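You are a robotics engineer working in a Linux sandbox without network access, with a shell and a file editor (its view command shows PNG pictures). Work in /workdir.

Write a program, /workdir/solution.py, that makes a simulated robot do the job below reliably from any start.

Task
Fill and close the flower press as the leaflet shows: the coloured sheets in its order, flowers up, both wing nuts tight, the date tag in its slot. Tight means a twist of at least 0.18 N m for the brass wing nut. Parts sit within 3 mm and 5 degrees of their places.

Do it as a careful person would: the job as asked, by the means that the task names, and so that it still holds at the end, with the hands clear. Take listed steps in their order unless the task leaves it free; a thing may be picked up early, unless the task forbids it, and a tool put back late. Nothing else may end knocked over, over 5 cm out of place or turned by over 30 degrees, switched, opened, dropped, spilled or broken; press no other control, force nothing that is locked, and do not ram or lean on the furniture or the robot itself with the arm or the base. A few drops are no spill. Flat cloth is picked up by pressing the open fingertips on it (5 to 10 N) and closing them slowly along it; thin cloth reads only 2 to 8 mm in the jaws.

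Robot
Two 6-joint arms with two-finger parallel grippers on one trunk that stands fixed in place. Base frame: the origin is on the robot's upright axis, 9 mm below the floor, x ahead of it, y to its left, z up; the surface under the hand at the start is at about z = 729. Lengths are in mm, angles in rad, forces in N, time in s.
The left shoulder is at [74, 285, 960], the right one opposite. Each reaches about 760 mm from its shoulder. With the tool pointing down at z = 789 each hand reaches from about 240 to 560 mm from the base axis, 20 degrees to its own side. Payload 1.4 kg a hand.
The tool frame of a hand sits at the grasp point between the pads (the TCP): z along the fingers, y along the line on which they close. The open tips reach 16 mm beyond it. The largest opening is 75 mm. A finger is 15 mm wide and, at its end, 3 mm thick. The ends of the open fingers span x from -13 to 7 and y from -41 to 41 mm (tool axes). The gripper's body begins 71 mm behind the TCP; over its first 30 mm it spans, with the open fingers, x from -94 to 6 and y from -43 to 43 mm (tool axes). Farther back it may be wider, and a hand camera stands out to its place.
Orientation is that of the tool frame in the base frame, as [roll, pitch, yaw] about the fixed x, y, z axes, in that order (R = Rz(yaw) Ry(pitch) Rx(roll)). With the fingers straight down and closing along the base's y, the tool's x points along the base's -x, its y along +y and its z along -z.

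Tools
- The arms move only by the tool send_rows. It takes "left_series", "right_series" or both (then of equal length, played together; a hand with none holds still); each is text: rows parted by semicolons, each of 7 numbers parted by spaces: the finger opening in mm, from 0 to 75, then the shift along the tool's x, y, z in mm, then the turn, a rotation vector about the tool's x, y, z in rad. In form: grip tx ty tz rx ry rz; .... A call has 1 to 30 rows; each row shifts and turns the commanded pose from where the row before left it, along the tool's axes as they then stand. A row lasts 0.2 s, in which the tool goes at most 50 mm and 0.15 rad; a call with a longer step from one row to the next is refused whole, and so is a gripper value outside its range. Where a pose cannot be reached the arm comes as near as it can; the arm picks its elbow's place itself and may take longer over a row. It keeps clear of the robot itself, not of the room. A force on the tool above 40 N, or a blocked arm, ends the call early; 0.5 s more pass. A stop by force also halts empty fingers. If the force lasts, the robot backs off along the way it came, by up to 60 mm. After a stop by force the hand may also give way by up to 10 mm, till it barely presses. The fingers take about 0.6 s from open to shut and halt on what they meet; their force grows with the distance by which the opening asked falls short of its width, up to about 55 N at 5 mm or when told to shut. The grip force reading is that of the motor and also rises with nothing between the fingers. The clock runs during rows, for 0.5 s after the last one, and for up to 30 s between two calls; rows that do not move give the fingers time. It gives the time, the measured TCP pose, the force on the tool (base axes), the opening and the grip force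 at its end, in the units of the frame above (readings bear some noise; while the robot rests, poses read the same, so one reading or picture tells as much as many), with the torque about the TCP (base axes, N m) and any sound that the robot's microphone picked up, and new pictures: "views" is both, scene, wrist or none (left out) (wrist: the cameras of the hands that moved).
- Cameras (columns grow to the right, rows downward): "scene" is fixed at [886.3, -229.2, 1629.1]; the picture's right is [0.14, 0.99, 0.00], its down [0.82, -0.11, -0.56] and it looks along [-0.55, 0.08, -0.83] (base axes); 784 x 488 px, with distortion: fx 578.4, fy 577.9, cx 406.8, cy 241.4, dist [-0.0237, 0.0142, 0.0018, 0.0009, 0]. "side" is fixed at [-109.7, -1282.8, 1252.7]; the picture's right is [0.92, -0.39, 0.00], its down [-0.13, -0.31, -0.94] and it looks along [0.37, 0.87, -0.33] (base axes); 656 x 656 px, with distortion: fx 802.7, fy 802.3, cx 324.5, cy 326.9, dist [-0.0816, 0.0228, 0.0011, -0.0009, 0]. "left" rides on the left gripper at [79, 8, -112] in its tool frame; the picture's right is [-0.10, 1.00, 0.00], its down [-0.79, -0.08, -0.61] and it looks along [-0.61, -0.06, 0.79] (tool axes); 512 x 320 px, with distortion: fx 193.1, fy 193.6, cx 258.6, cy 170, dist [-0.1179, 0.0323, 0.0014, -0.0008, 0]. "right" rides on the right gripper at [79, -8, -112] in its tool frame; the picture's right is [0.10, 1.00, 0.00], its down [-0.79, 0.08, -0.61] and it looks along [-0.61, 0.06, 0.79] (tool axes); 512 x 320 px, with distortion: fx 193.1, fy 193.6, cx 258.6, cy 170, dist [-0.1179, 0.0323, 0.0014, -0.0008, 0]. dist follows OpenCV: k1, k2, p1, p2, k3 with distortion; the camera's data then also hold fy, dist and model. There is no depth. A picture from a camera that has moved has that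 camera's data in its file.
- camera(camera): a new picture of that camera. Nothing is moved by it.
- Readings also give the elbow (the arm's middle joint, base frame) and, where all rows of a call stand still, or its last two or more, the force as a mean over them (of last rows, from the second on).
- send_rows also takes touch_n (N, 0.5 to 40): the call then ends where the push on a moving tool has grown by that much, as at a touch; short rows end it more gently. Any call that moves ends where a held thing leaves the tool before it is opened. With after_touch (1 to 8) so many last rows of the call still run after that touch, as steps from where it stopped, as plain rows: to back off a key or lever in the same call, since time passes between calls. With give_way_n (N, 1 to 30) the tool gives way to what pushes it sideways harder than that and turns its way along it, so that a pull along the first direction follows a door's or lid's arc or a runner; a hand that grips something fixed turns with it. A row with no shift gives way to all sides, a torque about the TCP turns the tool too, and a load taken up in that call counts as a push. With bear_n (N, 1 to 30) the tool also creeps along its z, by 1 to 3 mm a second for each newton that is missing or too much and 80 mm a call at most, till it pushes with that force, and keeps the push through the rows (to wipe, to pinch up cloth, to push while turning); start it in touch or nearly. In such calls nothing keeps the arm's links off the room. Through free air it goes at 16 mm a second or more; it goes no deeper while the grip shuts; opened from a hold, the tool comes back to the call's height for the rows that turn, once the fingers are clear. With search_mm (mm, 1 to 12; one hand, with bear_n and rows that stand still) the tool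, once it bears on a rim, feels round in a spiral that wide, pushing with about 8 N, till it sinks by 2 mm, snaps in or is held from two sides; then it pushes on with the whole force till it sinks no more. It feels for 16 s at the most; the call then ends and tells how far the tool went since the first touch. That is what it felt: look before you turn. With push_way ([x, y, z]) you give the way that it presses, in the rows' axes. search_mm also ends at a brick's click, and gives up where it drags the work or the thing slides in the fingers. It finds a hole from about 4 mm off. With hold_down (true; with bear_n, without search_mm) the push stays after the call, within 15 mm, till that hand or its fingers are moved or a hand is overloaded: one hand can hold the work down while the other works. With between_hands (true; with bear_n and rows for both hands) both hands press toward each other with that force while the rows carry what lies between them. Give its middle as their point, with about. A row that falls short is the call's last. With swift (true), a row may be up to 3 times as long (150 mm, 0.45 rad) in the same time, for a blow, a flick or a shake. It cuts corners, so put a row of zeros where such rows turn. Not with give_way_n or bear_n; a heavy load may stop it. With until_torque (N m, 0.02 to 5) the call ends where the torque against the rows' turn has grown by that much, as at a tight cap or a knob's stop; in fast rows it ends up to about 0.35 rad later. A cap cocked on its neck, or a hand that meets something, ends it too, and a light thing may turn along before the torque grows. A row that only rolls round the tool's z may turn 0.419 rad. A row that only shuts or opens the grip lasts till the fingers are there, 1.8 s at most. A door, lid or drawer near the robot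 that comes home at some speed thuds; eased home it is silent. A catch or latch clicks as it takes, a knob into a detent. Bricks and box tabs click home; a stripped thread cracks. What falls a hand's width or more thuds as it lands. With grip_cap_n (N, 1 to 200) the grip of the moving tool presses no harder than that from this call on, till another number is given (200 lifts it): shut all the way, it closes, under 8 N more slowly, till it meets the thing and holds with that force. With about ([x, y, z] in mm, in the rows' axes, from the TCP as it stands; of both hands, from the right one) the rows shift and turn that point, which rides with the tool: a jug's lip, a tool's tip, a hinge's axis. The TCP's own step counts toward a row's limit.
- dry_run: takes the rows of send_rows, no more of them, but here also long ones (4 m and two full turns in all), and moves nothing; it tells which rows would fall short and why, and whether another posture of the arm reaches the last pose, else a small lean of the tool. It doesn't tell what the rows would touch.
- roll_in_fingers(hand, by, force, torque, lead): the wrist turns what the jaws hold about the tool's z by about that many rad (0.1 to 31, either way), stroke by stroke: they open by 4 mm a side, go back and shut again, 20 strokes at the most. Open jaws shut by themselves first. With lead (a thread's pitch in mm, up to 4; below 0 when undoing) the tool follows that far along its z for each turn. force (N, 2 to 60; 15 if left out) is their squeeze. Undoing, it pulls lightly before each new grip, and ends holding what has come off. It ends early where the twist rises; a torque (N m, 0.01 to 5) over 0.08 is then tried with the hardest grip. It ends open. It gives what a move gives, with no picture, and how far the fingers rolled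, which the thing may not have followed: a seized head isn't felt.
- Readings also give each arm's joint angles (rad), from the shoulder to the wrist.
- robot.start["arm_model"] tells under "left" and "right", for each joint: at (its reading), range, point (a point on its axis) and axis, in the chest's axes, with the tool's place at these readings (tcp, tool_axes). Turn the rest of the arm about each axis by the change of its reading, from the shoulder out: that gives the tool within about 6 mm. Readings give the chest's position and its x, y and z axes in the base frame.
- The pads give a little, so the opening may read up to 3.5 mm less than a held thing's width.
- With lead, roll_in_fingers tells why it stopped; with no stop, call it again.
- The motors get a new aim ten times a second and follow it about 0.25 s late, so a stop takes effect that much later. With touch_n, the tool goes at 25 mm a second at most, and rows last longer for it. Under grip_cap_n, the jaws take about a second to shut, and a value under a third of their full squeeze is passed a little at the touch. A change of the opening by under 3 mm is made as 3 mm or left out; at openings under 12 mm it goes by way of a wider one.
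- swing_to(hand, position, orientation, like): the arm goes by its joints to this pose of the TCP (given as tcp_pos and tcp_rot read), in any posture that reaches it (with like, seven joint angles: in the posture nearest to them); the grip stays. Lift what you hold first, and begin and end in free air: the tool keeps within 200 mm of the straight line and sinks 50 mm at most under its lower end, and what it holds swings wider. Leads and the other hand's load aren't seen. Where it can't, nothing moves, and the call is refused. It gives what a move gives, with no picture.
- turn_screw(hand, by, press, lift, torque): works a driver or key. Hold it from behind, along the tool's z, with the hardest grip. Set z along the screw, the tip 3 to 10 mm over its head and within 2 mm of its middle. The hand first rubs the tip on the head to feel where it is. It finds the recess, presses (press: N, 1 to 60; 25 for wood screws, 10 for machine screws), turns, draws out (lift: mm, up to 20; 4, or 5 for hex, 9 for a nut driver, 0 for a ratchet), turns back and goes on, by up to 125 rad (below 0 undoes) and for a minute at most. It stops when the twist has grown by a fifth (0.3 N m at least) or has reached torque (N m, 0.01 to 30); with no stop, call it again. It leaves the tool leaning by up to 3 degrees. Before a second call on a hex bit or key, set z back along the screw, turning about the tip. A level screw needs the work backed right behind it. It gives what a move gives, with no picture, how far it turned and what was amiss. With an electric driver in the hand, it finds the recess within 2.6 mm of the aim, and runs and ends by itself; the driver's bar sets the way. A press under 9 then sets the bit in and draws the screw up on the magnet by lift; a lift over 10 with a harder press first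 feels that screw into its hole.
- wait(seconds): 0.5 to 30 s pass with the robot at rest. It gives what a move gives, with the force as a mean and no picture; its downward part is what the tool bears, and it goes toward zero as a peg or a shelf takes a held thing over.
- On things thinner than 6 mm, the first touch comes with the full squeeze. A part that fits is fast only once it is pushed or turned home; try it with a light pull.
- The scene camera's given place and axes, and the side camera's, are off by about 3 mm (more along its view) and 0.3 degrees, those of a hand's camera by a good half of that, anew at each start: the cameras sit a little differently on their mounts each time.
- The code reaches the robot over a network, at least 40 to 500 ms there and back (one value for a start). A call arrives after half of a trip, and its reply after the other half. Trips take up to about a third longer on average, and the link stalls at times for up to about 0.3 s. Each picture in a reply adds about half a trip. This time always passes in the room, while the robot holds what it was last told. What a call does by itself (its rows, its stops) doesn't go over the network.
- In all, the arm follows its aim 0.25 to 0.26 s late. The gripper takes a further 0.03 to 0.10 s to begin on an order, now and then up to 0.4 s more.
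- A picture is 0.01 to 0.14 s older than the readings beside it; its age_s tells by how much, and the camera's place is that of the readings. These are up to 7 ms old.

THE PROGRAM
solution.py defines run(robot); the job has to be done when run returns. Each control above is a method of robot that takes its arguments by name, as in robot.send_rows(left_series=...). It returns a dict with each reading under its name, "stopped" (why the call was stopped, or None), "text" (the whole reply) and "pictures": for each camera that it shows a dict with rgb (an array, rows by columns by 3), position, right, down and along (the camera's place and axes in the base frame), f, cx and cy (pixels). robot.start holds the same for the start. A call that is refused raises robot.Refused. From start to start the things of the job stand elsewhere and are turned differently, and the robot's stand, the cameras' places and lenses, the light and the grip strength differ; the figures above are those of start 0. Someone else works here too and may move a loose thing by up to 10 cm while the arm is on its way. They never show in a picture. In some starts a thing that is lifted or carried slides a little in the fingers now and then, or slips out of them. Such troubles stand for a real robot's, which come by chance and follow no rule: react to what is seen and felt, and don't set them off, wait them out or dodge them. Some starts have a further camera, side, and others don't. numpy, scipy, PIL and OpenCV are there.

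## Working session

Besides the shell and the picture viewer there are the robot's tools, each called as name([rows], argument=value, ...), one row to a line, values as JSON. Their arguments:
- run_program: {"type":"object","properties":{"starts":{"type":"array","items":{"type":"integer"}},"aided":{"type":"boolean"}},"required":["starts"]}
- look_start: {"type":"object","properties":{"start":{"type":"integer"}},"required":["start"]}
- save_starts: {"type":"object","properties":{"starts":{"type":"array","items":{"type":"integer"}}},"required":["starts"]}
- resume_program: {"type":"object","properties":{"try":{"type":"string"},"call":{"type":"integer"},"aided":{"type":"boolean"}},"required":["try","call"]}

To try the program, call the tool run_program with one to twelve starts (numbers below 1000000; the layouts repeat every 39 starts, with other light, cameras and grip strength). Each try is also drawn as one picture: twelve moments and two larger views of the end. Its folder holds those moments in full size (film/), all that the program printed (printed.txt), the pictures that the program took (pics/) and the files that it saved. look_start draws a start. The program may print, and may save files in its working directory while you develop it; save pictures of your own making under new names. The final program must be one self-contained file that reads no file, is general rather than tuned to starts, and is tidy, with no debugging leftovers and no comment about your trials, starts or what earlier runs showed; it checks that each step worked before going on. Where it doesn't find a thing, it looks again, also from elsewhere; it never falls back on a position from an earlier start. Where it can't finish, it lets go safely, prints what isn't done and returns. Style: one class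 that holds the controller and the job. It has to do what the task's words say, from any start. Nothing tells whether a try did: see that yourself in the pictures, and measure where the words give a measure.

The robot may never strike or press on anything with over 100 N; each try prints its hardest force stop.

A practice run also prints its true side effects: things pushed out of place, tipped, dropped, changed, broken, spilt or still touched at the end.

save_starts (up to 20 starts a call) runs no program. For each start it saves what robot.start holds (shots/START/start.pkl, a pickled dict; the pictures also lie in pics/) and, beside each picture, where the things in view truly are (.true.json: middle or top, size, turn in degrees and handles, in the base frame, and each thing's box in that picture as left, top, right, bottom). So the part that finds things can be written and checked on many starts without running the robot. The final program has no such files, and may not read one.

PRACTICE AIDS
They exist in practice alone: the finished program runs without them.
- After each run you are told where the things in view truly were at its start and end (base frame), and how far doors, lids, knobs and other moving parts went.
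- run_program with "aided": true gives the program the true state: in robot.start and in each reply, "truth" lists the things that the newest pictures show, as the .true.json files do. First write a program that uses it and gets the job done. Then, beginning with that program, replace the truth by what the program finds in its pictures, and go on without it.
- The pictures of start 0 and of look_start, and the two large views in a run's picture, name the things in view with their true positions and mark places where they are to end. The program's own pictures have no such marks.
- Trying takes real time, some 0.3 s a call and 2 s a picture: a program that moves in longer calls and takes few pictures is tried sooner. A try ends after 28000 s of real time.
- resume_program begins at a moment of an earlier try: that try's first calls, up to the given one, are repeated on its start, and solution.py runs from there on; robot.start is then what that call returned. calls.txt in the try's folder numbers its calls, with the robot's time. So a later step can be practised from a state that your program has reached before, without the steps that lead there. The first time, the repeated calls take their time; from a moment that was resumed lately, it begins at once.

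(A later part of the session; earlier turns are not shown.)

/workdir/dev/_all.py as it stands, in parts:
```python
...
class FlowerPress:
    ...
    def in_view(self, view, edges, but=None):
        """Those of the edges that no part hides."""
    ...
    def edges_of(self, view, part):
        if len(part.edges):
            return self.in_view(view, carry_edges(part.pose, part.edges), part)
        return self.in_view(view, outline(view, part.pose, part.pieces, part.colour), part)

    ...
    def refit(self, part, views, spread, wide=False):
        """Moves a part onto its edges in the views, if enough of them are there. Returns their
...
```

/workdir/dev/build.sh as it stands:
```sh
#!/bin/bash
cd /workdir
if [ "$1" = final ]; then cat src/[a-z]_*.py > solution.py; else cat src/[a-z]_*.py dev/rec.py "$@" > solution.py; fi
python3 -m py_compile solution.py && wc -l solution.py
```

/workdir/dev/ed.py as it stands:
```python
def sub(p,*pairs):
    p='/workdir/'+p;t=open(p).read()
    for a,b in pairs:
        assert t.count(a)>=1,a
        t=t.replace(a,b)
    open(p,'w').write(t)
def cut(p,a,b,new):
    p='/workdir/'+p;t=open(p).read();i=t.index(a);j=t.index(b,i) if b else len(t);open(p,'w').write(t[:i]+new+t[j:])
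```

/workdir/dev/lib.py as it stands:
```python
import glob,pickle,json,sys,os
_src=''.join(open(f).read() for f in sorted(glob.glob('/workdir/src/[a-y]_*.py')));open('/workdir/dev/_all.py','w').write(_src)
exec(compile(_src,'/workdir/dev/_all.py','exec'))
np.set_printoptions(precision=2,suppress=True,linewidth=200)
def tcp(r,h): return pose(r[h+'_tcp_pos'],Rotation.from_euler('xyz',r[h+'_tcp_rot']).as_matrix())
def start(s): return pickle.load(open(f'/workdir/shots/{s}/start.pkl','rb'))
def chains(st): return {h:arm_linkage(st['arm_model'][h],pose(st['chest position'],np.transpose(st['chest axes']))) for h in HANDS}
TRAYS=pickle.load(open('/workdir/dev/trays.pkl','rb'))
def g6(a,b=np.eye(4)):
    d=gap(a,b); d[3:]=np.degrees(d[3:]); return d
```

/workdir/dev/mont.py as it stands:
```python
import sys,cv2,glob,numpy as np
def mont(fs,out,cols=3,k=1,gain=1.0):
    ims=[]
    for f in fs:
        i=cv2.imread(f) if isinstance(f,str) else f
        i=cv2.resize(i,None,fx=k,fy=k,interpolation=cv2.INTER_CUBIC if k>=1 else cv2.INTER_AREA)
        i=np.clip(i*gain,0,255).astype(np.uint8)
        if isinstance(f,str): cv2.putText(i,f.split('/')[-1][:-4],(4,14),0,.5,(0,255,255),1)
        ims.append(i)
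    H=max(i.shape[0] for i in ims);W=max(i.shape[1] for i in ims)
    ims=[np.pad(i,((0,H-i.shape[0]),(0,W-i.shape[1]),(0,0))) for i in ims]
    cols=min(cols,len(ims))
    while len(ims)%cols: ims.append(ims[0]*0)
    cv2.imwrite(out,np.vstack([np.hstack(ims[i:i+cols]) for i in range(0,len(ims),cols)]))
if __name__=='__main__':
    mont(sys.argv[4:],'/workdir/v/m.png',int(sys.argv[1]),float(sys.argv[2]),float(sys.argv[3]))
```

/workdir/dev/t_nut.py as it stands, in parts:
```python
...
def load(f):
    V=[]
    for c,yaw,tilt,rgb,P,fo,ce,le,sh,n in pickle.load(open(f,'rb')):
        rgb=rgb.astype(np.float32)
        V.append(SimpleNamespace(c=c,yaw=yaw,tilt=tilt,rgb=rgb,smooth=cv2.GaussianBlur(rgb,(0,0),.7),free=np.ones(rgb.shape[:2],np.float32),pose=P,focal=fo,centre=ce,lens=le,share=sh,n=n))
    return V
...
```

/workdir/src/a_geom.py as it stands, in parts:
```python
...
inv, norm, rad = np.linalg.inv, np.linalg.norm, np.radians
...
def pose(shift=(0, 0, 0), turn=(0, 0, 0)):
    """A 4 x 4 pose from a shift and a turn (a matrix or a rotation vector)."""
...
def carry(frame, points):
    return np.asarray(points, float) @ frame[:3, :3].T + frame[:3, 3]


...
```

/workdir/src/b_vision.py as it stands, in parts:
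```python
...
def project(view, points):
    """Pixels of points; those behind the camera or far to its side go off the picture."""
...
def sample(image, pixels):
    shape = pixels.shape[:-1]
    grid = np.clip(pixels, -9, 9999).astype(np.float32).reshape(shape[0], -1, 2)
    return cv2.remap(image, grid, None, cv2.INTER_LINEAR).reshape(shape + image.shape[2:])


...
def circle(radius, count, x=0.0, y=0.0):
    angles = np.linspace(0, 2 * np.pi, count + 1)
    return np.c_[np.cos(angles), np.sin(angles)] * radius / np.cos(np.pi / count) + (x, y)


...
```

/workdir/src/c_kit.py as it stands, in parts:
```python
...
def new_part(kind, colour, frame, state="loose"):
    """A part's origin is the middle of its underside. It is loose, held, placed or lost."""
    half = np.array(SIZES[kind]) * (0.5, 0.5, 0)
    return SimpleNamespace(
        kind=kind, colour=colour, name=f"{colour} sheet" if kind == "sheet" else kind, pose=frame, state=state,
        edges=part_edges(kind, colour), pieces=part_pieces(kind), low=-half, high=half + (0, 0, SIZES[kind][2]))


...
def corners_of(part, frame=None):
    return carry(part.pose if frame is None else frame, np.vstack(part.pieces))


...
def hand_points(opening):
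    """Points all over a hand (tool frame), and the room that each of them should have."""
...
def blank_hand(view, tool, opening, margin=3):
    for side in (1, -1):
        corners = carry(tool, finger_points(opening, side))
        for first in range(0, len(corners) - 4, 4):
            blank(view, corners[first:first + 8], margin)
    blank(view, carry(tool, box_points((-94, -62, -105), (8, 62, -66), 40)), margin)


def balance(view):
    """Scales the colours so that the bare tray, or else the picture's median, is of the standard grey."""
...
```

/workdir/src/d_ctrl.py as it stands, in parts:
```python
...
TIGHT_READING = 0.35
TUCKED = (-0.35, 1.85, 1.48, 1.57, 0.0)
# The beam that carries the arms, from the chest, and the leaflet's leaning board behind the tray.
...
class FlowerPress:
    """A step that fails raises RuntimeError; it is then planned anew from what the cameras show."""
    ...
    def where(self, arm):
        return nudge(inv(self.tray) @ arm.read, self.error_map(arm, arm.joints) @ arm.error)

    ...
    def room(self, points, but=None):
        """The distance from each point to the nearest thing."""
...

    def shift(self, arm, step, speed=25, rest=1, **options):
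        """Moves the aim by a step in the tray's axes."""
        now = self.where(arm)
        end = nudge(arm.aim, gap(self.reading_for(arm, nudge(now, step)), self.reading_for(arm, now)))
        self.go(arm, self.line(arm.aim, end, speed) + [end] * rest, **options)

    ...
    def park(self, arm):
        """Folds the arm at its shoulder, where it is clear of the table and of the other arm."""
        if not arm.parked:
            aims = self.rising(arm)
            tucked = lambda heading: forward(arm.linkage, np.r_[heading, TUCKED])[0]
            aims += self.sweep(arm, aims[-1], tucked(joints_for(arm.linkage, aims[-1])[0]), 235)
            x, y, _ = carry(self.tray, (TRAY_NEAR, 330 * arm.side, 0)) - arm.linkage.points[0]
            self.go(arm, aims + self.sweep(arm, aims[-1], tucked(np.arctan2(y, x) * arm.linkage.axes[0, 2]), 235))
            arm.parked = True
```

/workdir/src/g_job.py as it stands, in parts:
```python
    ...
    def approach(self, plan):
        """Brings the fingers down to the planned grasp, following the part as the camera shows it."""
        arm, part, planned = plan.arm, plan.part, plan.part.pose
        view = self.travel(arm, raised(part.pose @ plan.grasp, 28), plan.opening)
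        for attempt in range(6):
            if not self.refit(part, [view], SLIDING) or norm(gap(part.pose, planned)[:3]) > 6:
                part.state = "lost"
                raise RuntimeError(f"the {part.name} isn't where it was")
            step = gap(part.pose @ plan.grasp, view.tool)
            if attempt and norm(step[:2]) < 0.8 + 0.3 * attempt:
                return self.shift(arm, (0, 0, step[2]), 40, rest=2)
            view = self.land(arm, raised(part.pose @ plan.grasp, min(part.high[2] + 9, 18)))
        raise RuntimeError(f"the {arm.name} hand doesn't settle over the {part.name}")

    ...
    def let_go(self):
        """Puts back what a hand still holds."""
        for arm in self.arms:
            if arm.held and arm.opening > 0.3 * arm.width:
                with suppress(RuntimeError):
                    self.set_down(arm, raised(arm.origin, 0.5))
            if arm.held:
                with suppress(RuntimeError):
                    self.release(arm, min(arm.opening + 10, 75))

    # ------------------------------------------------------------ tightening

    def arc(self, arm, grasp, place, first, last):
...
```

run_program(starts=[46])

```text
start 46: the program ran to its end; ended at 94 s after 49 calls; force stops 0; side effects: none; picture: runs/014_start46/film.png
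truly, at the start (base frame, mm): corrugated spacer middle [288.0, 141.0, 739.0], turned -85.0 degrees; daisy blotter sheet middle [506.0, -333.0, 738.0], turned -85.0 degrees; corrugated spacer middle [377.0, 148.0, 739.0], turned -85.0 degrees; violet blotter sheet middle [327.0, -348.0, 738.0], turned -85.0 degrees; corrugated spacer middle [467.0, 155.0, 739.0], turned -85.0 degrees; poppy blotter sheet middle [596.0, -326.0, 738.0], turned -85.0 degrees; corrugated spacer middle [557.0, 162.0, 739.0], turned -85.0 degrees; fern blotter sheet middle [416.0, -340.0, 738.0], turned -85.0 degrees; corrugated spacer middle [514.0, -87.0, 739.0], turned -85.0 degrees; flower press top middle [596.0, -80.0, 743.0], turned -85.0 degrees; brass washer middle [313.0, -48.0, 738.0], turned -85.0 degrees; brass washer middle [321.0, -157.0, 738.0], turned -85.0 degrees; date tag middle [317.0, -103.0, 752.0], turned -85.0 degrees; brass wing nut middle [261.0, -181.0, 735.0], turned -175.0 degrees; brass wing nut middle [364.0, -40.0, 735.0], turned -7.0 degrees; flower press base middle [430.0, -94.0, 764.0], turned -85.0 degrees
truly, at the end (base frame, mm): corrugated spacer middle [289.0, 143.0, 739.0], turned -85.0 degrees; daisy blotter sheet middle [506.0, -333.0, 738.0], turned -85.0 degrees; corrugated spacer middle [377.0, 148.0, 739.0], turned -85.0 degrees; violet blotter sheet middle [327.0, -348.0, 738.0], turned -85.0 degrees; corrugated spacer middle [467.0, 155.0, 739.0], turned -85.0 degrees; poppy blotter sheet middle [596.0, -326.0, 738.0], turned -85.0 degrees; corrugated spacer middle [557.0, 162.0, 739.0], turned -85.0 degrees; fern blotter sheet middle [416.0, -340.0, 738.0], turned -85.0 degrees; corrugated spacer middle [514.0, -87.0, 739.0],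 turned -85.0 degrees; flower press top middle [596.0, -80.0, 743.0], turned -85.0 degrees; brass washer middle [313.0, -48.0, 738.0], turned -85.0 degrees; brass washer middle [321.0, -157.0, 738.0], turned -85.0 degrees; date tag middle [317.0, -103.0, 752.0], turned -85.0 degrees; brass wing nut middle [261.0, -181.0, 735.0], turned -175.0 degrees; brass wing nut middle [364.0, -40.0, 735.0], turned -7.0 degrees; badge press lever middle [309.0, 443.0, 1065.0], turned to -0.0 degrees (shut 0.0, open 70.0)
truly, parts that move: badge press ram slides from 0 (shut) to 52 (open) mm: -0 at the start, -0 to -0 on the way, -0 at the end; badge press lever turns from 0 (shut) to 70 (open) degrees: -0 at the start, -0 to -0 on the way, -0 at the end
Trying again: the right arm didn't finish a move (out of reach).
Trying again: the right arm didn't finish a move (out of reach).
Trying again: the right arm didn't finish a move (out of reach).
Trying again: the right arm didn't finish a move (out of reach).
Trying again: the right arm didn't finish a move (out of reach).
Trying again: the right arm didn't finish a move (out of reach).
Trying again: the right arm didn't finish a move (out of reach).
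Trying again: the right arm didn't finish a move (out of reach).
Trying again: the right arm didn't finish a move (out of reach).
Trying again: the right arm didn't finish a move (out of reach).
Stopped: the spacer can't be put in its place. Not done: spacer, pink sheet, spacer, yellow sheet, spacer, blue sheet, spacer, green sheet, spacer, top, washer, washer, nut, nut, tag.
calls 49 real 73 s, of it robot 69 s
```

```bash
cd /workdir && head -90 runs/014_start46/dbg.txt | cut -c1-150; cat dev/notes.py; python3 dev/notes.py runs/014_start46 | head -8 | cut -c1-400
```

```text
3 t6  look r [-62.8 -225.7 191.0 7.0 -1.5 3.2] n532 0.96 inn [-1.4 3.6 0.1] o75.0 F [0.8 -0.1 1.6] tz-0.03
5 t11  look r [-29.5 -244.4 125.3 -70.2 0.7 -0.4] n434 0.99 inn [-0.7 -0.4 -0.5] o39.9 F [-0.5 0.1 1.0] tz-0.02
7 t16  look r [-70.9 -81.3 123.2 -0.2 0.4 0.2] n562 0.96 inn [0.9 -1.8 -0.7] o10.1 F [-0.4 0.8 1.4] tz-0.01
10 t23  look l [-60.0 236.4 191.7 2.2 0.6 -1.3] n534 0.96 inn [0.0 6.2 -0.3] o75.0 F [0.0 0.8 1.4] tz0.01
12 t28  look l [-32.6 248.0 124.9 69.8 -0.0 -0.1] n395 0.96 inn [-2.7 1.4 0.4] o39.9 F [0.3 -0.2 1.3] tz0.02
14 t32  look l [-71.4 78.5 123.6 0.2 -0.2 -0.0] n561 0.95 inn [-0.8 0.8 -1.6] o10.1 F [-0.7 -0.3 1.5] tz0.03
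14 t32    refit tag [-112.7 0.2 -0.0 -0.0 -0.0 0.2] n150 0.59 step [0.3 0.2 -0.0 -0.0 -0.0 0.2]
14 t32    refit washer [-112.9 55.3 9.0 -0.0 -0.0 0.0] n152 1.00 step [0.1 0.3 0.0 -0.0 -0.0 0.0]
14 t32    refit washer [-112.9 -54.9 9.0 -0.0 -0.0 0.0] n156 1.00 step [0.1 0.1 0.0 -0.0 -0.0 0.0]
14 t32    refit yellow sheet [-122.9 -245.0 10.0 -0.0 0.0 0.0] n304 1.00 step [0.1 -0.0 0.0 -0.0 0.0 0.0]
14 t32    refit green sheet [-33.0 -245.1 10.0 -0.0 -0.0 -0.0] n303 1.00 step [-0.0 -0.1 0.0 -0.0 -0.0 -0.0]
14 t32    refit pink sheet [56.9 -245.1 10.0 -0.0 -0.0 -0.0] n227 0.99 step [-0.1 -0.1 0.0 -0.0 -0.0 -0.0]
14 t32    refit blue sheet [146.8 -245.0 10.0 0.0 -0.0 0.0] n163 0.98 step [-0.2 0.0 -0.0 0.0 -0.0 0.0]
14 t32    refit spacer [-123.1 245.3 10.0 0.0 -0.0 0.0] n288 0.97 step [-0.1 0.3 0.0 0.0 -0.0 0.0]
14 t32    refit spacer [-33.0 245.2 10.0 0.0 -0.0 -0.0] n261 0.95 step [0.0 0.2 0.0 0.0 -0.0 -0.0]
14 t32    refit spacer [57.1 245.3 10.0 0.0 -0.0 0.0] n184 0.94 step [0.1 0.3 0.0 0.0 -0.0 0.0]
14 t32    refit spacer [147.1 245.1 10.0 0.0 -0.0 -0.1] n112 0.79 step [0.1 0.1 0.0 0.0 -0.0 -0.1]
14 t32    refit spacer [85.2 0.1 10.0 0.0 -0.0 0.1] n87 0.94 step [0.2 0.1 0.0 0.0 -0.0 0.1]
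14 t32    refit top [167.2 0.1 10.0 -0.0 -0.0 0.2] n37 0.98 step [0.2 0.1 0.0 -0.0 -0.0 0.2]
14 t32 find nut
14 t32   traces [-60.7 60.4 4.6] [-177.5 -72.4 4.6]
17 t42  look r [-55.9 49.2 46.3 -59.7 1.1 0.2] n205 0.91 inn [0.1 -1.5 -1.9] o75.0 F [-1.3 0.4 1.4] tz-0.02
20 t50  look r [-58.4 70.1 49.9 89.9 -0.2 0.8] n206 0.90 inn [1.5 -0.2 -0.6] o75.0 F [-0.8 0.3 1.8] tz-0.06
20 t50   traces [-176.3 -77.5 4.6] [-61.3 58.4 4.6] [264.4 18.3 65.8] [-185.2 -103.4 74.3]
20 t50   traces [-60.7 59.5 4.6] [-142.5 77.1 74.3] [-153.1 62.8 74.3] [-173.6 66.7 74.3]
20 t50    refit nut [-61.3 59.0 -0.0 -0.0 0.0 76.0] n91 0.84 step [-0.2 0.3 0.0 -0.0 -0.0 -1.5]
20 t50 recognise True nut [-61.3 59.0 -0.0 -0.0 0.0 76.0] tilt 0
20 t50 find nut
20 t50   traces [-177.5 -72.4 4.6]
23 t60  look r [-178.3 -81.8 45.6 -89.9 -0.1 0.2] n152 0.95 inn [1.2 -0.6 -1.4] o75.0 F [-0.6 -0.3 0.2] tz-0.04
26 t67  look r [-169.6 -67.4 49.2 29.7 0.7 -0.1] n173 0.88 inn [-0.0 -0.7 -0.2] o75.0 F [0.1 1.3 2.4] tz-0.03
26 t67   traces [-175.8 -75.0 4.6]
26 t67   traces [-176.5 -73.8 4.6]
26 t67    refit nut [-174.9 -74.0 -0.1 -0.0 0.0 89.1] n76 0.70 step [-0.0 0.1 0.0 -0.0 -0.0 -0.8]
26 t67 recognise True nut [-174.9 -74.0 -0.1 -0.0 0.0 89.1] tilt 0
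26 t67 ===== spacer
26 t67 approach right spacer [-123.1 243.1 22.1 90.0 12.0 0.0] 66.0 
28 t74  look r [-124.1 239.8 49.0 89.8 11.6 0.4] n281 0.96 inn [0.1 -0.8 -1.8] o65.9 F [-0.2 0.9 1.3] tz-0.03
28 t74    refit spacer [-123.1 245.2 10.0 0.0 0.0 -0.0] n90 0.96 step [-0.0 -0.1 0.0 0.0 0.0 -0.1]
30 t76  look r [-123.0 243.7 33.8 89.6 12.3 0.4] n266 0.94 inn [0.1 0.0 0.1] o65.9 F [0.0 0.0 1.2] tz-0.03
30 t76    refit spacer [-123.1 245.2 10.0 0.0 0.0 -0.1] n81 0.88 step [-0.0 0.0 0.0 0.0 0.0 -0.0]
30 t76   shift [0.0 0.0 -11.7]
32 t80   grip 0 51.7 8.7 tz-0.05
33 t80  look r [-123.0 243.6 20.9 89.7 12.2 0.4] n177 0.96 inn [0.6 -0.7 -0.0] o51.7 F [-2.3 -2.7 0.8] tz-0.05
33 t80   shift [0.0 0.0 20.0]
35 t81  look r [-123.2 243.2 32.2 89.7 11.9 0.2] n170 0.97 inn [-0.4 -0.4 -1.8] o51.7 F [-1.2 -0.1 -2.6] tz-0.04
35 t81    refit spacer [-122.9 244.2 23.5 1.0 0.1 -0.2] n61 0.85 step [0.2 -0.6 2.3 1.3 0.3 0.1]
35 t81    refitW spacer [-122.9 244.1 23.7 1.0 0.2 -0.3] n61 0.85 step [0.0 -0.0 0.0 0.0 0.1 -0.0]
35 t81 insert [-0.0 -2.2 86.4 90.0 12.0 -0.0]
36 t83 !! insert the right arm didn't finish a move (out of reach)
37 t84   pre-open [-122.3 244.8 105.2 89.7 12.4 0.2] F [0.1 0.7 -3.4] T [ 0.02 -0.03 -0.05]
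38 t85   grip 61.7 61.5 0.2 tz-0.03
38 t85   shift [0.0 0.0 20.0]
39 t85 !! shift the right arm didn't finish a move (out of reach)
39 t85 find spacer
40 t86 !! find the right arm didn't finish a move (out of reach)
40 t86 find spacer
41 t87 !! find the right arm didn't finish a move (out of reach)
41 t87 find spacer
42 t88 !! find the right arm didn't finish a move (out of reach)
42 t88 find spacer
43 t89 !! find the right arm didn't finish a move (out of reach)
43 t89 find spacer
44 t89 !! find the right arm didn't finish a move (out of reach)
44 t89 find spacer
45 t90 !! find the right arm didn't finish a move (out of reach)
45 t90 find spacer
46 t91 !! find the right arm didn't finish a move (out of reach)
46 t91 find spacer
47 t92 !! find the right arm didn't finish a move (out of reach)
47 t92 find spacer
48 t93 !! find the right arm didn't finish a move (out of reach)
48 t93 !! install the spacer can't be put in its place
from lib import *
import re
log=pickle.load(open(glob.glob('../runs/'+sys.argv[1]+'*/log.pkl')[0],'rb'))
for i,(n,kw,r) in enumerate(log):
    t=r if isinstance(r,str) else r.get('text','')
    for l in t.split('\n'):
        if not re.match(r'(t:|left_|right_|chest|taken|.* joints allow)',l): print(i,n,l[:300])Traceback (most recent call last):
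  File "/workdir/dev/notes.py", line 3, in <module>
    log=pickle.load(open(glob.glob('../runs/'+sys.argv[1]+'*/log.pkl')[0],'rb'))
                         ~~~~~~~~~~~~~~~~~~~~~~~~~~~~~~~~~~~~~~~~~~~~~^^^
IndexError: list index out of range
```

```bash
cd /workdir/dev && python3 notes.py 014 | head -8 | cut -c1-500; python3 - <<'EOF'
from lib import *
log=pickle.load(open(glob.glob('../runs/014*/log.pkl')[0],'rb'))
for i in (34,36,37,39): r=log[i][2];print(r['right_joint angles'],r['right_tcp_pos'],r['right_elbow'],r['left_tcp_pos'],r['left_joint angles'],r['left_elbow'])
print(log[0][2]['arm_model']['right']['range'],log[0][2]['arm_model']['left']['range'])
print(log[0][2]['arm_model']['left'])
EOF
```

```text
36 send_rows right hand out of reach, approached as far as the arm can: row 4 (row 4: the arm would meet the other arm; short by 6.0 mm and 0.0 rad)
37 send_rows right hand out of reach, approached as far as the arm can: row 1 (row 1: the arm would meet the other arm; short by 12.0 mm and 0.0 rad)
39 send_rows right hand out of reach, approached as far as the arm can: row 1 (row 1: the arm would meet the other arm; short by 10.0 mm and 0.0 rad)
40 send_rows right hand out of reach, approached as far as the arm can: row 1 (row 1: the arm would meet the other arm; short by 10.0 mm and 0.0 rad)
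41 send_rows right hand out of reach, approached as far as the arm can: row 1 (row 1: the arm would meet the other arm; short by 9.0 mm and 0.0 rad)
42 send_rows right hand out of reach, approached as far as the arm can: row 1 (row 1: the arm would meet the other arm; short by 10.0 mm and 0.0 rad)
43 send_rows right hand out of reach, approached as far as the arm can: row 1 (row 1: the arm would meet the other arm; short by 10.0 mm and 0.0 rad)
44 send_rows right hand out of reach, approached as far as the arm can: row 1 (row 1: the arm would meet the other arm; short by 10.0 mm and 0.0 rad)
[1.079, 1.016, 0.0, 1.133, 0.773, 1.388, -0.429] [283.8, 142.9, 771.9] [176.0, -85.1, 1099.0] [210.9, 228.0, 1041.2] [0.438, -0.347, 0.0, 1.848, 1.473, 1.566, 0.003] [-2.9, 330.1, 1208.2]
[1.073, 0.929, 0.0, 1.005, 0.967, 1.386, -0.433] [287.4, 145.6, 843.7] [170.2, -97.0, 1118.0] [210.9, 228.0, 1041.2] [0.438, -0.347, 0.0, 1.848, 1.473, 1.566, 0.003] [-2.9, 330.1, 1208.2]
[1.073, 0.929, 0.0, 1.005, 0.983, 1.386, -0.433] [285.6, 142.4, 843.8] [170.2, -97.0, 1118.0] [210.9, 228.0, 1041.2] [0.438, -0.347, 0.0, 1.848, 1.473, 1.566, 0.003] [-2.9, 330.1, 1208.2]
[1.075, 0.929, 0.0, 0.997, 0.991, 1.386, -0.433] [285.6, 142.8, 845.5] [170.0, -95.9, 1118.0] [210.9, 228.1, 1041.3] [0.438, -0.349, 0.0, 1.848, 1.473, 1.566, 0.003] [-4.0, 330.1, 1208.0]
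[[-2.58309, 3.01942], [-1.53589, 2.05949], [0.0, 0.0], [0.03491, 3.05433], [-1.53589, 1.53589], [0.03491, 3.10669], [-2.05949, 2.05949]] [[-2.58309, 3.01942], [-1.53589, 2.05949], [0.0, 0.0], [0.03491, 3.05433], [-1.53589, 1.53589], [0.03491, 3.10669], [-2.05949, 2.05949]]
{'at': [0.74142, 0.23928, 0.0, 1.55806, 1.33849, 1.57708, 0.73269], 'range': [[-2.58309, 3.01942], [-1.53589, 2.05949], [0.0, 0.0], [0.03491, 3.05433], [-1.53589, 1.53589], [0.03491, 3.10669], [-2.05949, 2.05949]], 'point': [[60.0, 300.0, -40.9], [74.7, 286.5, 0.0], [74.7, 286.5, 0.0], [120.9, 244.2, 256.5], [306.9, 73.9, 259.9], [336.3, 46.9, 186.1], [307.5, 73.6, 150.6]], 'axis': [[0.0, 0.0, -1.0], [0.6754, 0.7375, 0.0], [0.0, 0.0, 0.0], [0.6754, 0.7375, 0.0], [0.6754, 0.7375, 0.0], [0.7375, -0.6754, 0.0057], [-0.0084, -0.0008, 1.0]], 'slides': [False, False, False, False, False, False, False], 'tcp': [264.6, 74.1, 19.2], 'tool_axes': [[-0.9999, 0.0089, -0.0084], [0.0088, 1.0, 0.0009], [0.0084, 0.0008, -1.0]]}
```

View /workdir/runs/014_start46/film.png

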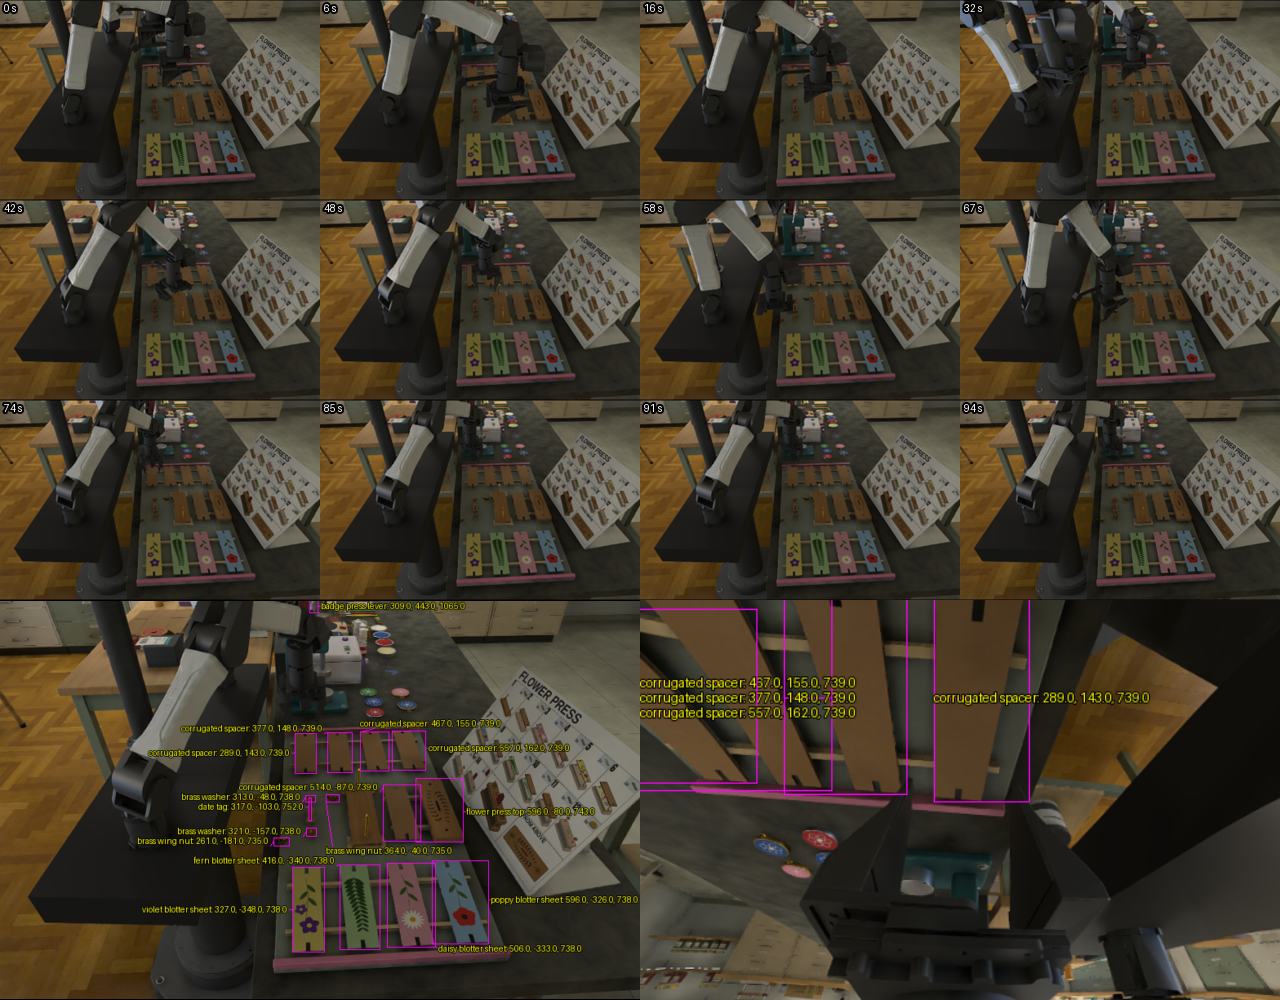

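```bash
cd /workdir && cat > dev/ov.py <<'EOF'
from lib import *
from mont import mont
def rdir(r): return glob.glob('/workdir/runs/%s*'%r)[0] if '_' not in r else glob.glob('/workdir/runs/%s_start%s'%tuple(r.split('_')))[0]
def load(r,n):
    d=rdir(r);v,parts,top=pickle.load(open(d+'/v%04d.pkl'%n,'rb'));v=SimpleNamespace(**v)
    f=glob.glob(d+'/pics/%03d_%s.png'%(n,v.arm))[0];v.raw=cv2.imread(f)
    v.smooth=cv2.GaussianBlur(v.raw[...,::-1].astype(np.float32),(0,0),.7);v.free=np.zeros(v.raw.shape[:2],np.float32);v.free[4:-4,4:-4]=1
    blank_hand(v,v.tool,v.opening,2);b=v.smooth.mean((0,1));balance(v);v.bal=np.clip(v.raw*(v.smooth.mean((0,1))/b)[::-1]*1.7,0,255).astype(np.uint8)
    s=FlowerPress(SimpleNamespace(start=start(int(d.split('start')[1])%39)));s.parts=[new_part(*p) for p in parts];s.stack_top=top
    return s,v
def draw(s,v,k=2,box=None,only=None):
    im=cv2.resize(v.bal,None,fx=k,fy=k,interpolation=cv2.INTER_CUBIC)
    E=[(s.in_view(v,s.fixed),(0,255,0))]+[(s.edges_of(v,p),(255,255,0) if p.state in('loose','placed') else (255,0,255)) for p in s.parts if (only is None or p in only) and not(p.state=='lost' and not p.pose[:3,3].any())]
    for e,c in E:
        if len(e):
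            px=project(v,e[:,:3])
            for p in px[sample(v.free,px)>.99]: cv2.circle(im,tuple(((p+.5)*k).astype(int).tolist()),1,c,-1)
    if box: x,y,r=box;im=np.pad(im,((r*k,r*k),(r*k,r*k),(0,0)))[int(y)*k:(int(y)+2*r)*k,int(x)*k:(int(x)+2*r)*k]
    return im.copy()
if __name__=='__main__':
    a=sys.argv[1:];z=a[1].startswith('z');ims=[]
    for n in map(int,a[1+z:]):
        s,v=load(a[0],n);r=int(a[1][1:]) if z else 0
        im=draw(s,v,max(1,150//r),(*project(v,carry(v.tool,(0,0,12))),r)) if z else draw(s,v,2 if len(a)<3 else 1)
        cv2.putText(im,str(n),(4,14),0,.5,(0,255,255),1);ims.append(im)
    mont(ims,'/workdir/v/m.png',4 if z else 2)
EOF
cd dev && python3 ov.py 014 35; python3 - <<'EOF'
from ov import *
for n in (30,33,35):
    s,v=load('014',n);p=[p for p in s.parts if p.kind=='spacer'][0];print(g6(p.pose));s.refit(p,[v],(3,3,3,.05,.05,.05));print(n,g6(p.pose),p.fit.share,p.fit.swell,np.sqrt(np.diag(p.fit.covariance))[:3],g6(inv(v.tool)@p.pose)[:3])
EOF
```

```text
[-123.09  245.18   10.      0.      0.     -0.04]
30 [-123.09  245.18   10.      0.      0.     -0.04] 0.05655831831512532 0.0020870264552456433 [0.58 3.   2.92] [ 3.61  0.3  23.6 ]Traceback (most recent call last):
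  File "/workdir/dev/ov.py", line 23, in <module>
    s,v=load(a[0],n);r=int(a[1][1:]) if z else 0
        ~~~~^^^^^^^^
  File "/workdir/dev/ov.py", line 6, in load
    f=glob.glob(d+'/pics/%03d_%s.png'%(n,v.arm))[0];v.raw=cv2.imread(f)
      ~~~~~~~~~~~~~~~~~~~~~~~~~~~~~~~~~~~~~~~~~~^^^
IndexError: list index out of range
Traceback (most recent call last):
  File "<stdin>", line 3, in <module>
  File "/workdir/dev/ov.py", line 6, in load
    f=glob.glob(d+'/pics/%03d_%s.png'%(n,v.arm))[0];v.raw=cv2.imread(f)
      ~~~~~~~~~~~~~~~~~~~~~~~~~~~~~~~~~~~~~~~~~~^^^
IndexError: list index out of range
```

View /workdir/v/m.png

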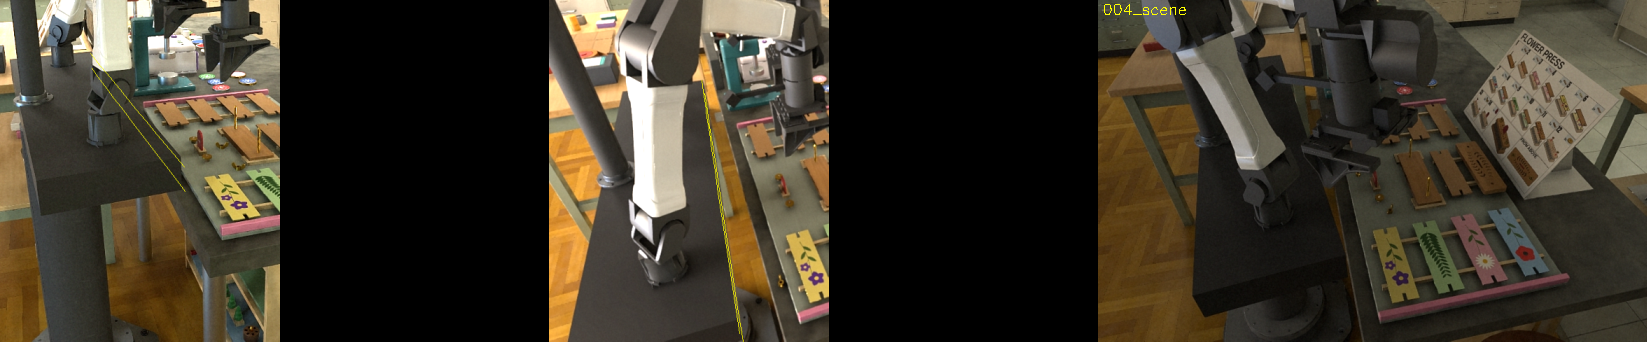

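```bash
cd /workdir && ls runs/014_start46/pics | grep png | tr '\n' ' '; df -h . | tail -1; du -sh runs/014_start46; cd dev; sed -i "s/%(n,v.arm))\[0\]/%(n+1,v.arm))[0]/" ov.py;  python3 ov.py 014 35; python3 - <<'EOF'
from ov import *
for n in (30,33,35):
    s,v=load('014',n);p=[p for p in s.parts if p.kind=='spacer'][0];print(g6(p.pose));s.refit(p,[v],(3,3,3,.05,.05,.05));print(n,g6(p.pose),p.fit.share,p.fit.swell,np.sqrt(np.diag(p.fit.covariance))[:3],g6(inv(v.tool)@p.pose)[:3])
EOF
```

```text
000_left.png 000_right.png 000_scene.png 000_side.png 004_right.png 006_right.png 009_right.png 013_left.png 015_left.png 018_left.png 022_right.png 026_right.png 030_right.png 034_right.png 037_right.png 039_right.png 043_right.png 045_right.png /dev/vda        252G  1.9G   80G   3% /
9.4M	runs/014_start46Traceback (most recent call last):
  File "/workdir/dev/ov.py", line 23, in <module>
    s,v=load(a[0],n);r=int(a[1][1:]) if z else 0
        ~~~~^^^^^^^^
  File "/workdir/dev/ov.py", line 6, in load
    f=glob.glob(d+'/pics/%03d_%s.png'%(n+1,v.arm))[0];v.raw=cv2.imread(f)
      ~~~~~~~~~~~~~~~~~~~~~~~~~~~~~~~~~~~~~~~~~~~~^^^
IndexError: list index out of range
Traceback (most recent call last):
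  File "<stdin>", line 3, in <module>
  File "/workdir/dev/ov.py", line 6, in load
    f=glob.glob(d+'/pics/%03d_%s.png'%(n+1,v.arm))[0];v.raw=cv2.imread(f)
      ~~~~~~~~~~~~~~~~~~~~~~~~~~~~~~~~~~~~~~~~~~~~^^^
IndexError: list index out of range
```

View /workdir/v/m.png

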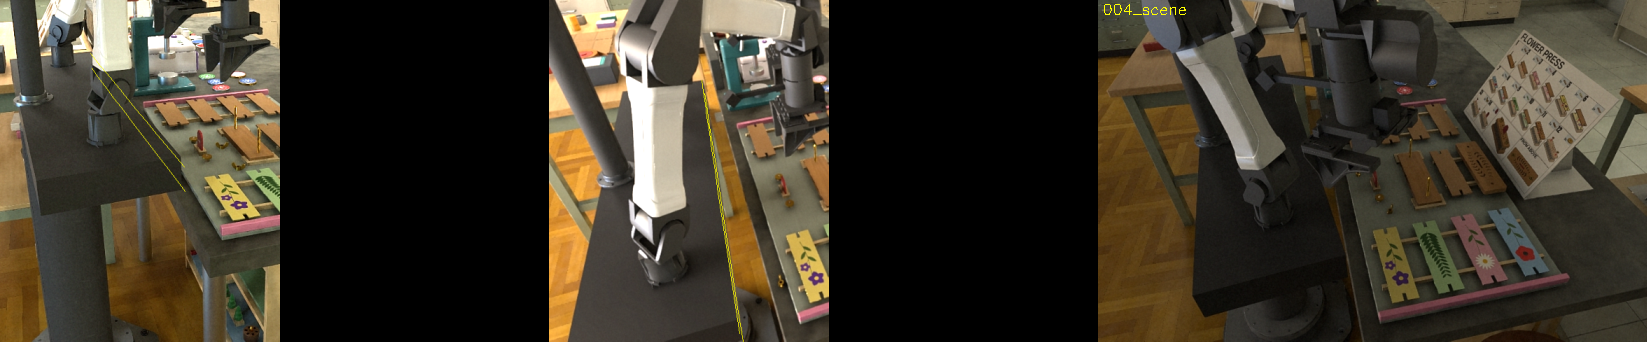

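```bash
cd /workdir/dev; head -8 ../runs/014_start46/calls.txt | tr '\n' ';'; python3 - <<'EOF'
from ed import *
sub('dev/ov.py',("f=glob.glob(d+'/pics/%03d_%s.png'%(n+1,v.arm))[0]","V=sorted(glob.glob(d+'/v*.pkl'));F=sorted(glob.glob(d+'/pics/*_left.png')+glob.glob(d+'/pics/*_right.png'),key=lambda f:int(os.path.basename(f).split('_')[0]));f=F[V.index(d+'/v%04d.pkl'%n)-len(V)]"))
EOF
python3 ov.py 014 35; python3 - <<'EOF'
from ov import *
for n in (30,33,35):
    s,v=load('014',n);p=[p for p in s.parts if p.kind=='spacer'][0];print(g6(p.pose));s.refit(p,[v],(3,3,3,.05,.05,.05));print(n,g6(p.pose),p.fit.share,p.fit.swell,np.sqrt(np.diag(p.fit.covariance))[:3],g6(inv(v.tool)@p.pose)[:3])
EOF
```

```text
1 3.1 s send_rows;2 6.5 s send_rows;3 6.5 s camera;4 11.3 s send_rows;5 11.4 s camera;6 15.9 s send_rows;7 15.9 s camera;8 19.4 s send_rows;[-123.09  245.18   10.      0.      0.     -0.04]
30 [-123.09  244.89   10.77   -0.05    0.25   -0.07] 0.8925427465333067 0.024874544783498428 [0.07 0.15 0.25] [ 3.72  0.29 22.78]
[-122.95  245.89    8.84    0.25   -0.36   -0.33]
33 [-122.92  244.53   11.04    0.05    0.3    -0.08] 0.9047549052038909 0.015687364647756524 [0.08 0.15 0.22] [ 1.22 -0.06  9.86]
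[-123.14  244.69   21.22   -0.31   -0.17   -0.34]
35 [-122.9   244.1    23.67    0.99    0.18   -0.25] 0.8416544980738927 -0.057440976935979826 [0.1  0.14 0.23] [ 0.87 -0.25  8.5 ]
```

View /workdir/v/m.png

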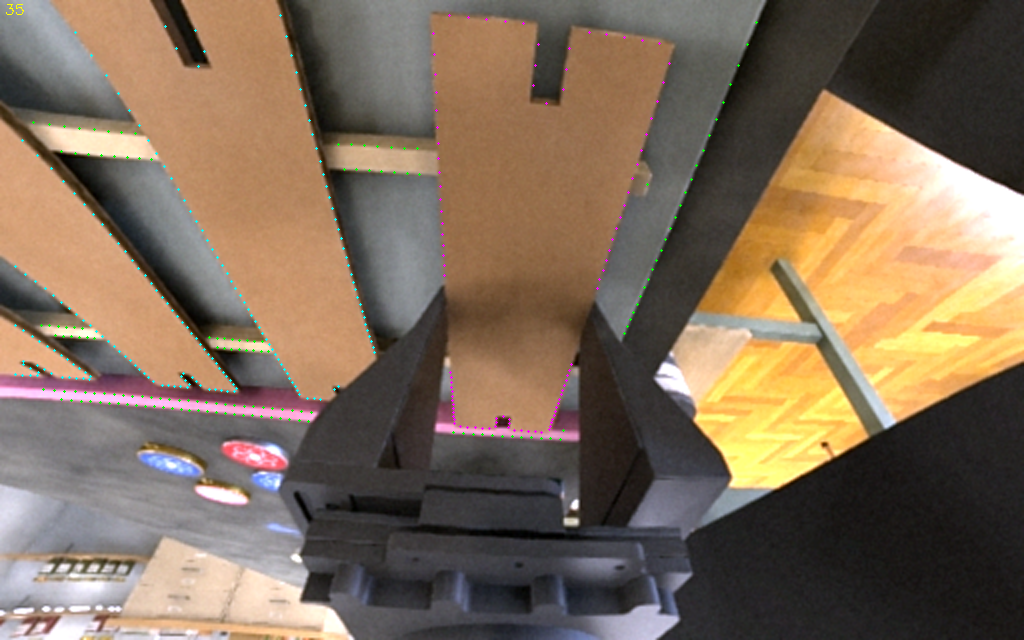

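```bash
cd /workdir/dev; python3 - <<'EOF'
from ed import *
sub('src/d_ctrl.py',('TUCKED = (-0.35, 1.85, 1.48, 1.57, 0.0)','TUCKED = (-0.45, 1.2, 1.48, 1.57, 0.0)'),('speed=25, rest=1, **options','speed=25, **options'),('[end] * rest','[end] * 3'),
("Folds the arm at its shoulder,","Draws the arm up over its shoulder,"))
sub('src/g_job.py',(', rest=2)',')'),
('''            if arm.held:
                with suppress(RuntimeError):
''','''            if arm.held:
                points = np.vstack([corners_of(arm.held, arm.hold), hand_points(round(arm.opening))[0]])
                with suppress(RuntimeError):
                    self.shift(arm, (0, 0, min(0, 3 - self.room(carry(self.where(arm), points)).min())), touch_n=4)
                with suppress(RuntimeError):
'''))
EOF
cd ..; dev/build.sh dev/hook.py
```

```text
1544 solution.py
```

run_program(starts=[46])

```text
start 46: the program ran to its end; ended at 1938 s after 896 calls; force stops 0; side effects: none; picture: runs/015_start46/film.png
truly, at the start (base frame, mm): corrugated spacer middle [288.0, 141.0, 739.0], turned -85.0 degrees; daisy blotter sheet middle [506.0, -333.0, 738.0], turned -85.0 degrees; corrugated spacer middle [377.0, 148.0, 739.0], turned -85.0 degrees; violet blotter sheet middle [327.0, -348.0, 738.0], turned -85.0 degrees; corrugated spacer middle [467.0, 155.0, 739.0], turned -85.0 degrees; poppy blotter sheet middle [596.0, -326.0, 738.0], turned -85.0 degrees; corrugated spacer middle [557.0, 162.0, 739.0], turned -85.0 degrees; fern blotter sheet middle [416.0, -340.0, 738.0], turned -85.0 degrees; corrugated spacer middle [514.0, -87.0, 739.0], turned -85.0 degrees; flower press top middle [596.0, -80.0, 743.0], turned -85.0 degrees; brass washer middle [313.0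, -48.0, 738.0], turned -85.0 degrees; brass washer middle [321.0, -157.0, 738.0], turned -85.0 degrees; date tag middle [317.0, -103.0, 752.0], turned -85.0 degrees; brass wing nut middle [261.0, -181.0, 735.0], turned -175.0 degrees; brass wing nut middle [364.0, -40.0, 735.0], turned -7.0 degrees; flower press base middle [430.0, -94.0, 764.0], turned -85.0 degrees
truly, at the end (base frame, mm): corrugated spacer middle [430.0, -94.0, 743.0], turned -85.0 degrees; daisy blotter sheet middle [430.0, -94.0, 746.0], turned -85.0 degrees; corrugated spacer middle [430.0, -95.0, 749.0], turned -85.0 degrees; violet blotter sheet middle [430.0, -94.0, 752.0], turned -85.0 degrees; corrugated spacer middle [430.0, -95.0, 755.0], turned -86.0 degrees; poppy blotter sheet middle [429.0, -95.0, 757.0], turned -86.0 degrees; fern blotter sheet middle [430.0, -95.0, 763.0], turned -86.0 degrees; corrugated spacer middle [430.0, -95.0, 760.0], turned 95.0 degrees; flower press top middle [430.0, -94.0, 774.0], turned -86.0 degrees; brass washer middle [313.0, -48.0, 738.0], turned -85.0 degrees; brass washer middle [321.0, -157.0, 738.0], turned -85.0 degrees; date tag middle [317.0, -103.0, 752.0], turned -85.0 degrees; brass wing nut middle [261.0, -181.0, 735.0], turned -175.0 degrees; brass wing nut middle [364.0, -40.0, 735.0], turned -7.0 degrees; badge press lever middle [309.0, 443.0, 1065.0], turned to -0.0 degrees (shut 0.0, open 70.0)
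truly, parts that move: badge press lever turns from 0 (shut) to 70 (open) degrees: -0 at the start, -0 to -0 on the way, -0 at the end; badge press ram slides from 0 (shut) to 52 (open) mm: -0 at the start, -0 to -0 on the way, -0 at the end
  STOP 61 stopped in row 8 (right hand): the held thing left the tool; the commanded pose is now the measured one
Trying again: the right arm didn't finish a move (stopped in row 8 (right hand): the held thing left the tool; the commanded pose is now the measured one).
Trying again: the spacer doesn't go in.
Trying again: the spacer doesn't go in.
Trying again: the left arm didn't finish a move (out of reach).
Trying again: no hand can take the top as it lies.
Trying again: no hand can take the top as it lies.
Trying again: the left arm didn't finish a move (out of reach).
Trying again: no hand can take the top as it lies.
Trying again: no hand can take the top as it lies.
Trying again: no hand can take the top as it lies.
Trying again: no hand can take the top as it lies.
Stopped: the top can't be put in its place. Not done: top, washer, washer, nut, nut, tag.
calls 896 real 1759 s, of it robot 1614 s
```

```bash
cd /workdir; grep -E "=====|seated|!! (insert|approach)|recognise|approach" runs/015_start46/dbg.txt | cut -c1-130 | head -70
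```

```text
20 t53 recognise True nut [-61.0 59.1 0.0 -0.0 -0.0 77.0] tilt 0
26 t71 recognise True nut [-175.0 -73.8 -0.1 -0.0 0.0 88.4] tilt 0
26 t71 ===== spacer
26 t71 approach right spacer [-123.1 243.1 22.1 90.0 12.0 0.0] 66.0 
49 t105 seated True [0.6 0.1 14.0 -0.0 0.0 0.1]
49 t105 ===== pink sheet
49 t105 approach right pink sheet [56.8 -246.0 21.0 89.9 0.0 0.0] 66.0 
61 t124 !! insert the right arm didn't finish a move (stopped in row 8 (right hand): the held thing left the tool; the commanded p
76 t155 recognise True pink sheet [61.9 -236.5 10.0 -0.0 -0.0 1.2] tilt 0
76 t155 approach right pink sheet [62.0 -237.4 21.0 91.2 0.0 0.0] 66.0 
101 t189 seated True [0.6 0.0 18.0 -0.0 0.0 0.0]
101 t189 ===== spacer
101 t189 approach left spacer [-32.9 277.5 22.1 -90.0 12.0 -0.0] 66.0 
139 t243 seated True [0.2 -0.0 20.4 0.0 0.0 -0.1]
139 t243 ===== yellow sheet
139 t243 approach right yellow sheet [-122.9 -246.0 21.0 90.0 0.0 -0.0] 66.0 
171 t292 seated True [-0.0 -0.2 24.4 -0.0 0.0 -0.1]
171 t292 ===== spacer
171 t292 approach left spacer [57.1 277.4 22.1 -90.0 12.0 -0.0] 66.0 
207 t346 !! insert the spacer doesn't go in
221 t377 recognise False spacer [58.6 243.7 16.9 -0.4 -0.1 -0.4] tilt 0
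227 t395 recognise True spacer [64.3 235.3 9.9 -0.0 -0.0 2.8] tilt 0
227 t395 approach left spacer [62.8 267.5 22.0 -87.2 12.0 -0.0] 66.0 
269 t450 !! insert the spacer doesn't go in
283 t482 recognise False spacer [63.1 235.7 11.6 0.1 0.3 2.6] tilt 0
289 t500 recognise True spacer [64.3 218.4 9.9 -0.0 -0.0 2.7] tilt 0
289 t500 approach left spacer [62.8 250.5 22.0 -87.3 12.0 -0.0] 66.0 
329 t553 seated True [1.1 -0.1 26.8 -0.0 -0.0 -0.1]
329 t553 ===== blue sheet
329 t553 approach right blue sheet [146.7 -313.0 21.0 90.0 -24.0 0.0] 66.0 
357 t598 seated True [0.3 -0.9 30.8 0.0 -0.0 -0.2]
357 t598 ===== spacer
357 t598 approach right spacer [85.2 1.4 21.0 -89.9 0.0 -0.0] 66.0 
394 t650 seated True [0.3 -0.6 33.2 0.0 0.0 -180.0]
394 t650 ===== green sheet
394 t650 approach right green sheet [-33.0 -246.0 21.0 90.0 0.0 0.0] 66.0 
435 t703 seated True [0.4 -1.0 37.2 -0.0 -0.0 -0.1]
435 t703 ===== spacer
435 t703 approach left spacer [147.1 277.3 22.1 -90.1 12.0 -0.0] 66.0 
459 t742 seated True [0.3 -0.0 39.6 -0.0 -0.0 -0.0]
459 t742 ===== top
459 t742 approach right top [150.4 -0.5 39.4 19.1 30.0 -0.0] 0 [-40   0   0]
474 t780 recognise False top [127.2 -0.1 10.0 0.0 0.0 0.0] tilt 0
478 t788 recognise False top [127.2 -0.1 10.0 0.0 0.0 0.0] tilt 0
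484 t801 recognise False top [127.2 -0.1 10.0 0.0 0.0 0.0] tilt 0
490 t817 recognise False top [127.2 -0.1 10.0 0.0 0.0 0.0] tilt 0
494 t826 recognise False top [127.2 -0.1 10.0 0.0 0.0 0.0] tilt 0
499 t836 recognise False top [127.2 -0.1 10.0 0.0 0.0 0.0] tilt 0
503 t845 recognise False top [127.2 -0.1 10.0 0.0 0.0 0.0] tilt 0
511 t868 recognise False top [127.2 -0.1 10.0 0.0 0.0 0.0] tilt 0
530 t920 recognise False top [127.2 -0.1 10.0 0.0 0.0 0.0] tilt 0
536 t934 recognise False top [127.2 -0.1 10.0 0.0 0.0 0.0] tilt 0
542 t951 recognise False top [127.2 -0.1 10.0 0.0 0.0 0.0] tilt 0
550 t972 recognise False top [127.2 -0.1 10.0 0.0 0.0 0.0] tilt 0
556 t992 recognise True top [143.3 1.4 10.0 -0.0 -0.0 1.1] tilt 0
556 t992 approach right top [143.3 2.9 22.9 -88.9 -34.0 -0.0] 74.0 
594 t1044 seated False [0.3 0.1 43.5 -0.3 -0.3 -0.3]
600 t1057 recognise False top [0.3 0.1 43.5 -0.3 -0.3 -0.3] tilt 0
604 t1067 recognise False top [0.3 0.1 43.5 -0.3 -0.3 -0.3] tilt 0
609 t1080 recognise False top [0.3 0.1 43.5 -0.3 -0.3 -0.3] tilt 0
615 t1095 recognise False top [0.3 0.1 43.5 -0.3 -0.3 -0.3] tilt 0
624 t1124 recognise False top [0.3 0.1 43.5 -0.3 -0.3 -0.3] tilt 0
628 t1134 recognise False top [0.3 0.1 43.5 -0.3 -0.3 -0.3] tilt 0
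633 t1148 recognise False top [0.3 0.1 43.5 -0.3 -0.3 -0.3] tilt 0
639 t1163 recognise False top [0.3 0.1 43.5 -0.3 -0.3 -0.3] tilt 0
644 t1177 recognise True top [-30.1 18.7 -63.2 -32.8 -39.3 20.5] tilt 51
650 t1212 recognise False top [-30.1 18.7 -63.2 -32.8 -39.3 20.5] tilt 51
656 t1228 recognise True top [-30.2 -17.6 -60.9 -62.9 18.8 1.8] tilt 66
663 t1264 recognise False top [-30.2 -17.6 -60.9 -62.9 18.8 1.8] tilt 66
668 t1279 recognise False top [-30.2 -17.6 -60.9 -62.9 18.8 1.8] tilt 66
```

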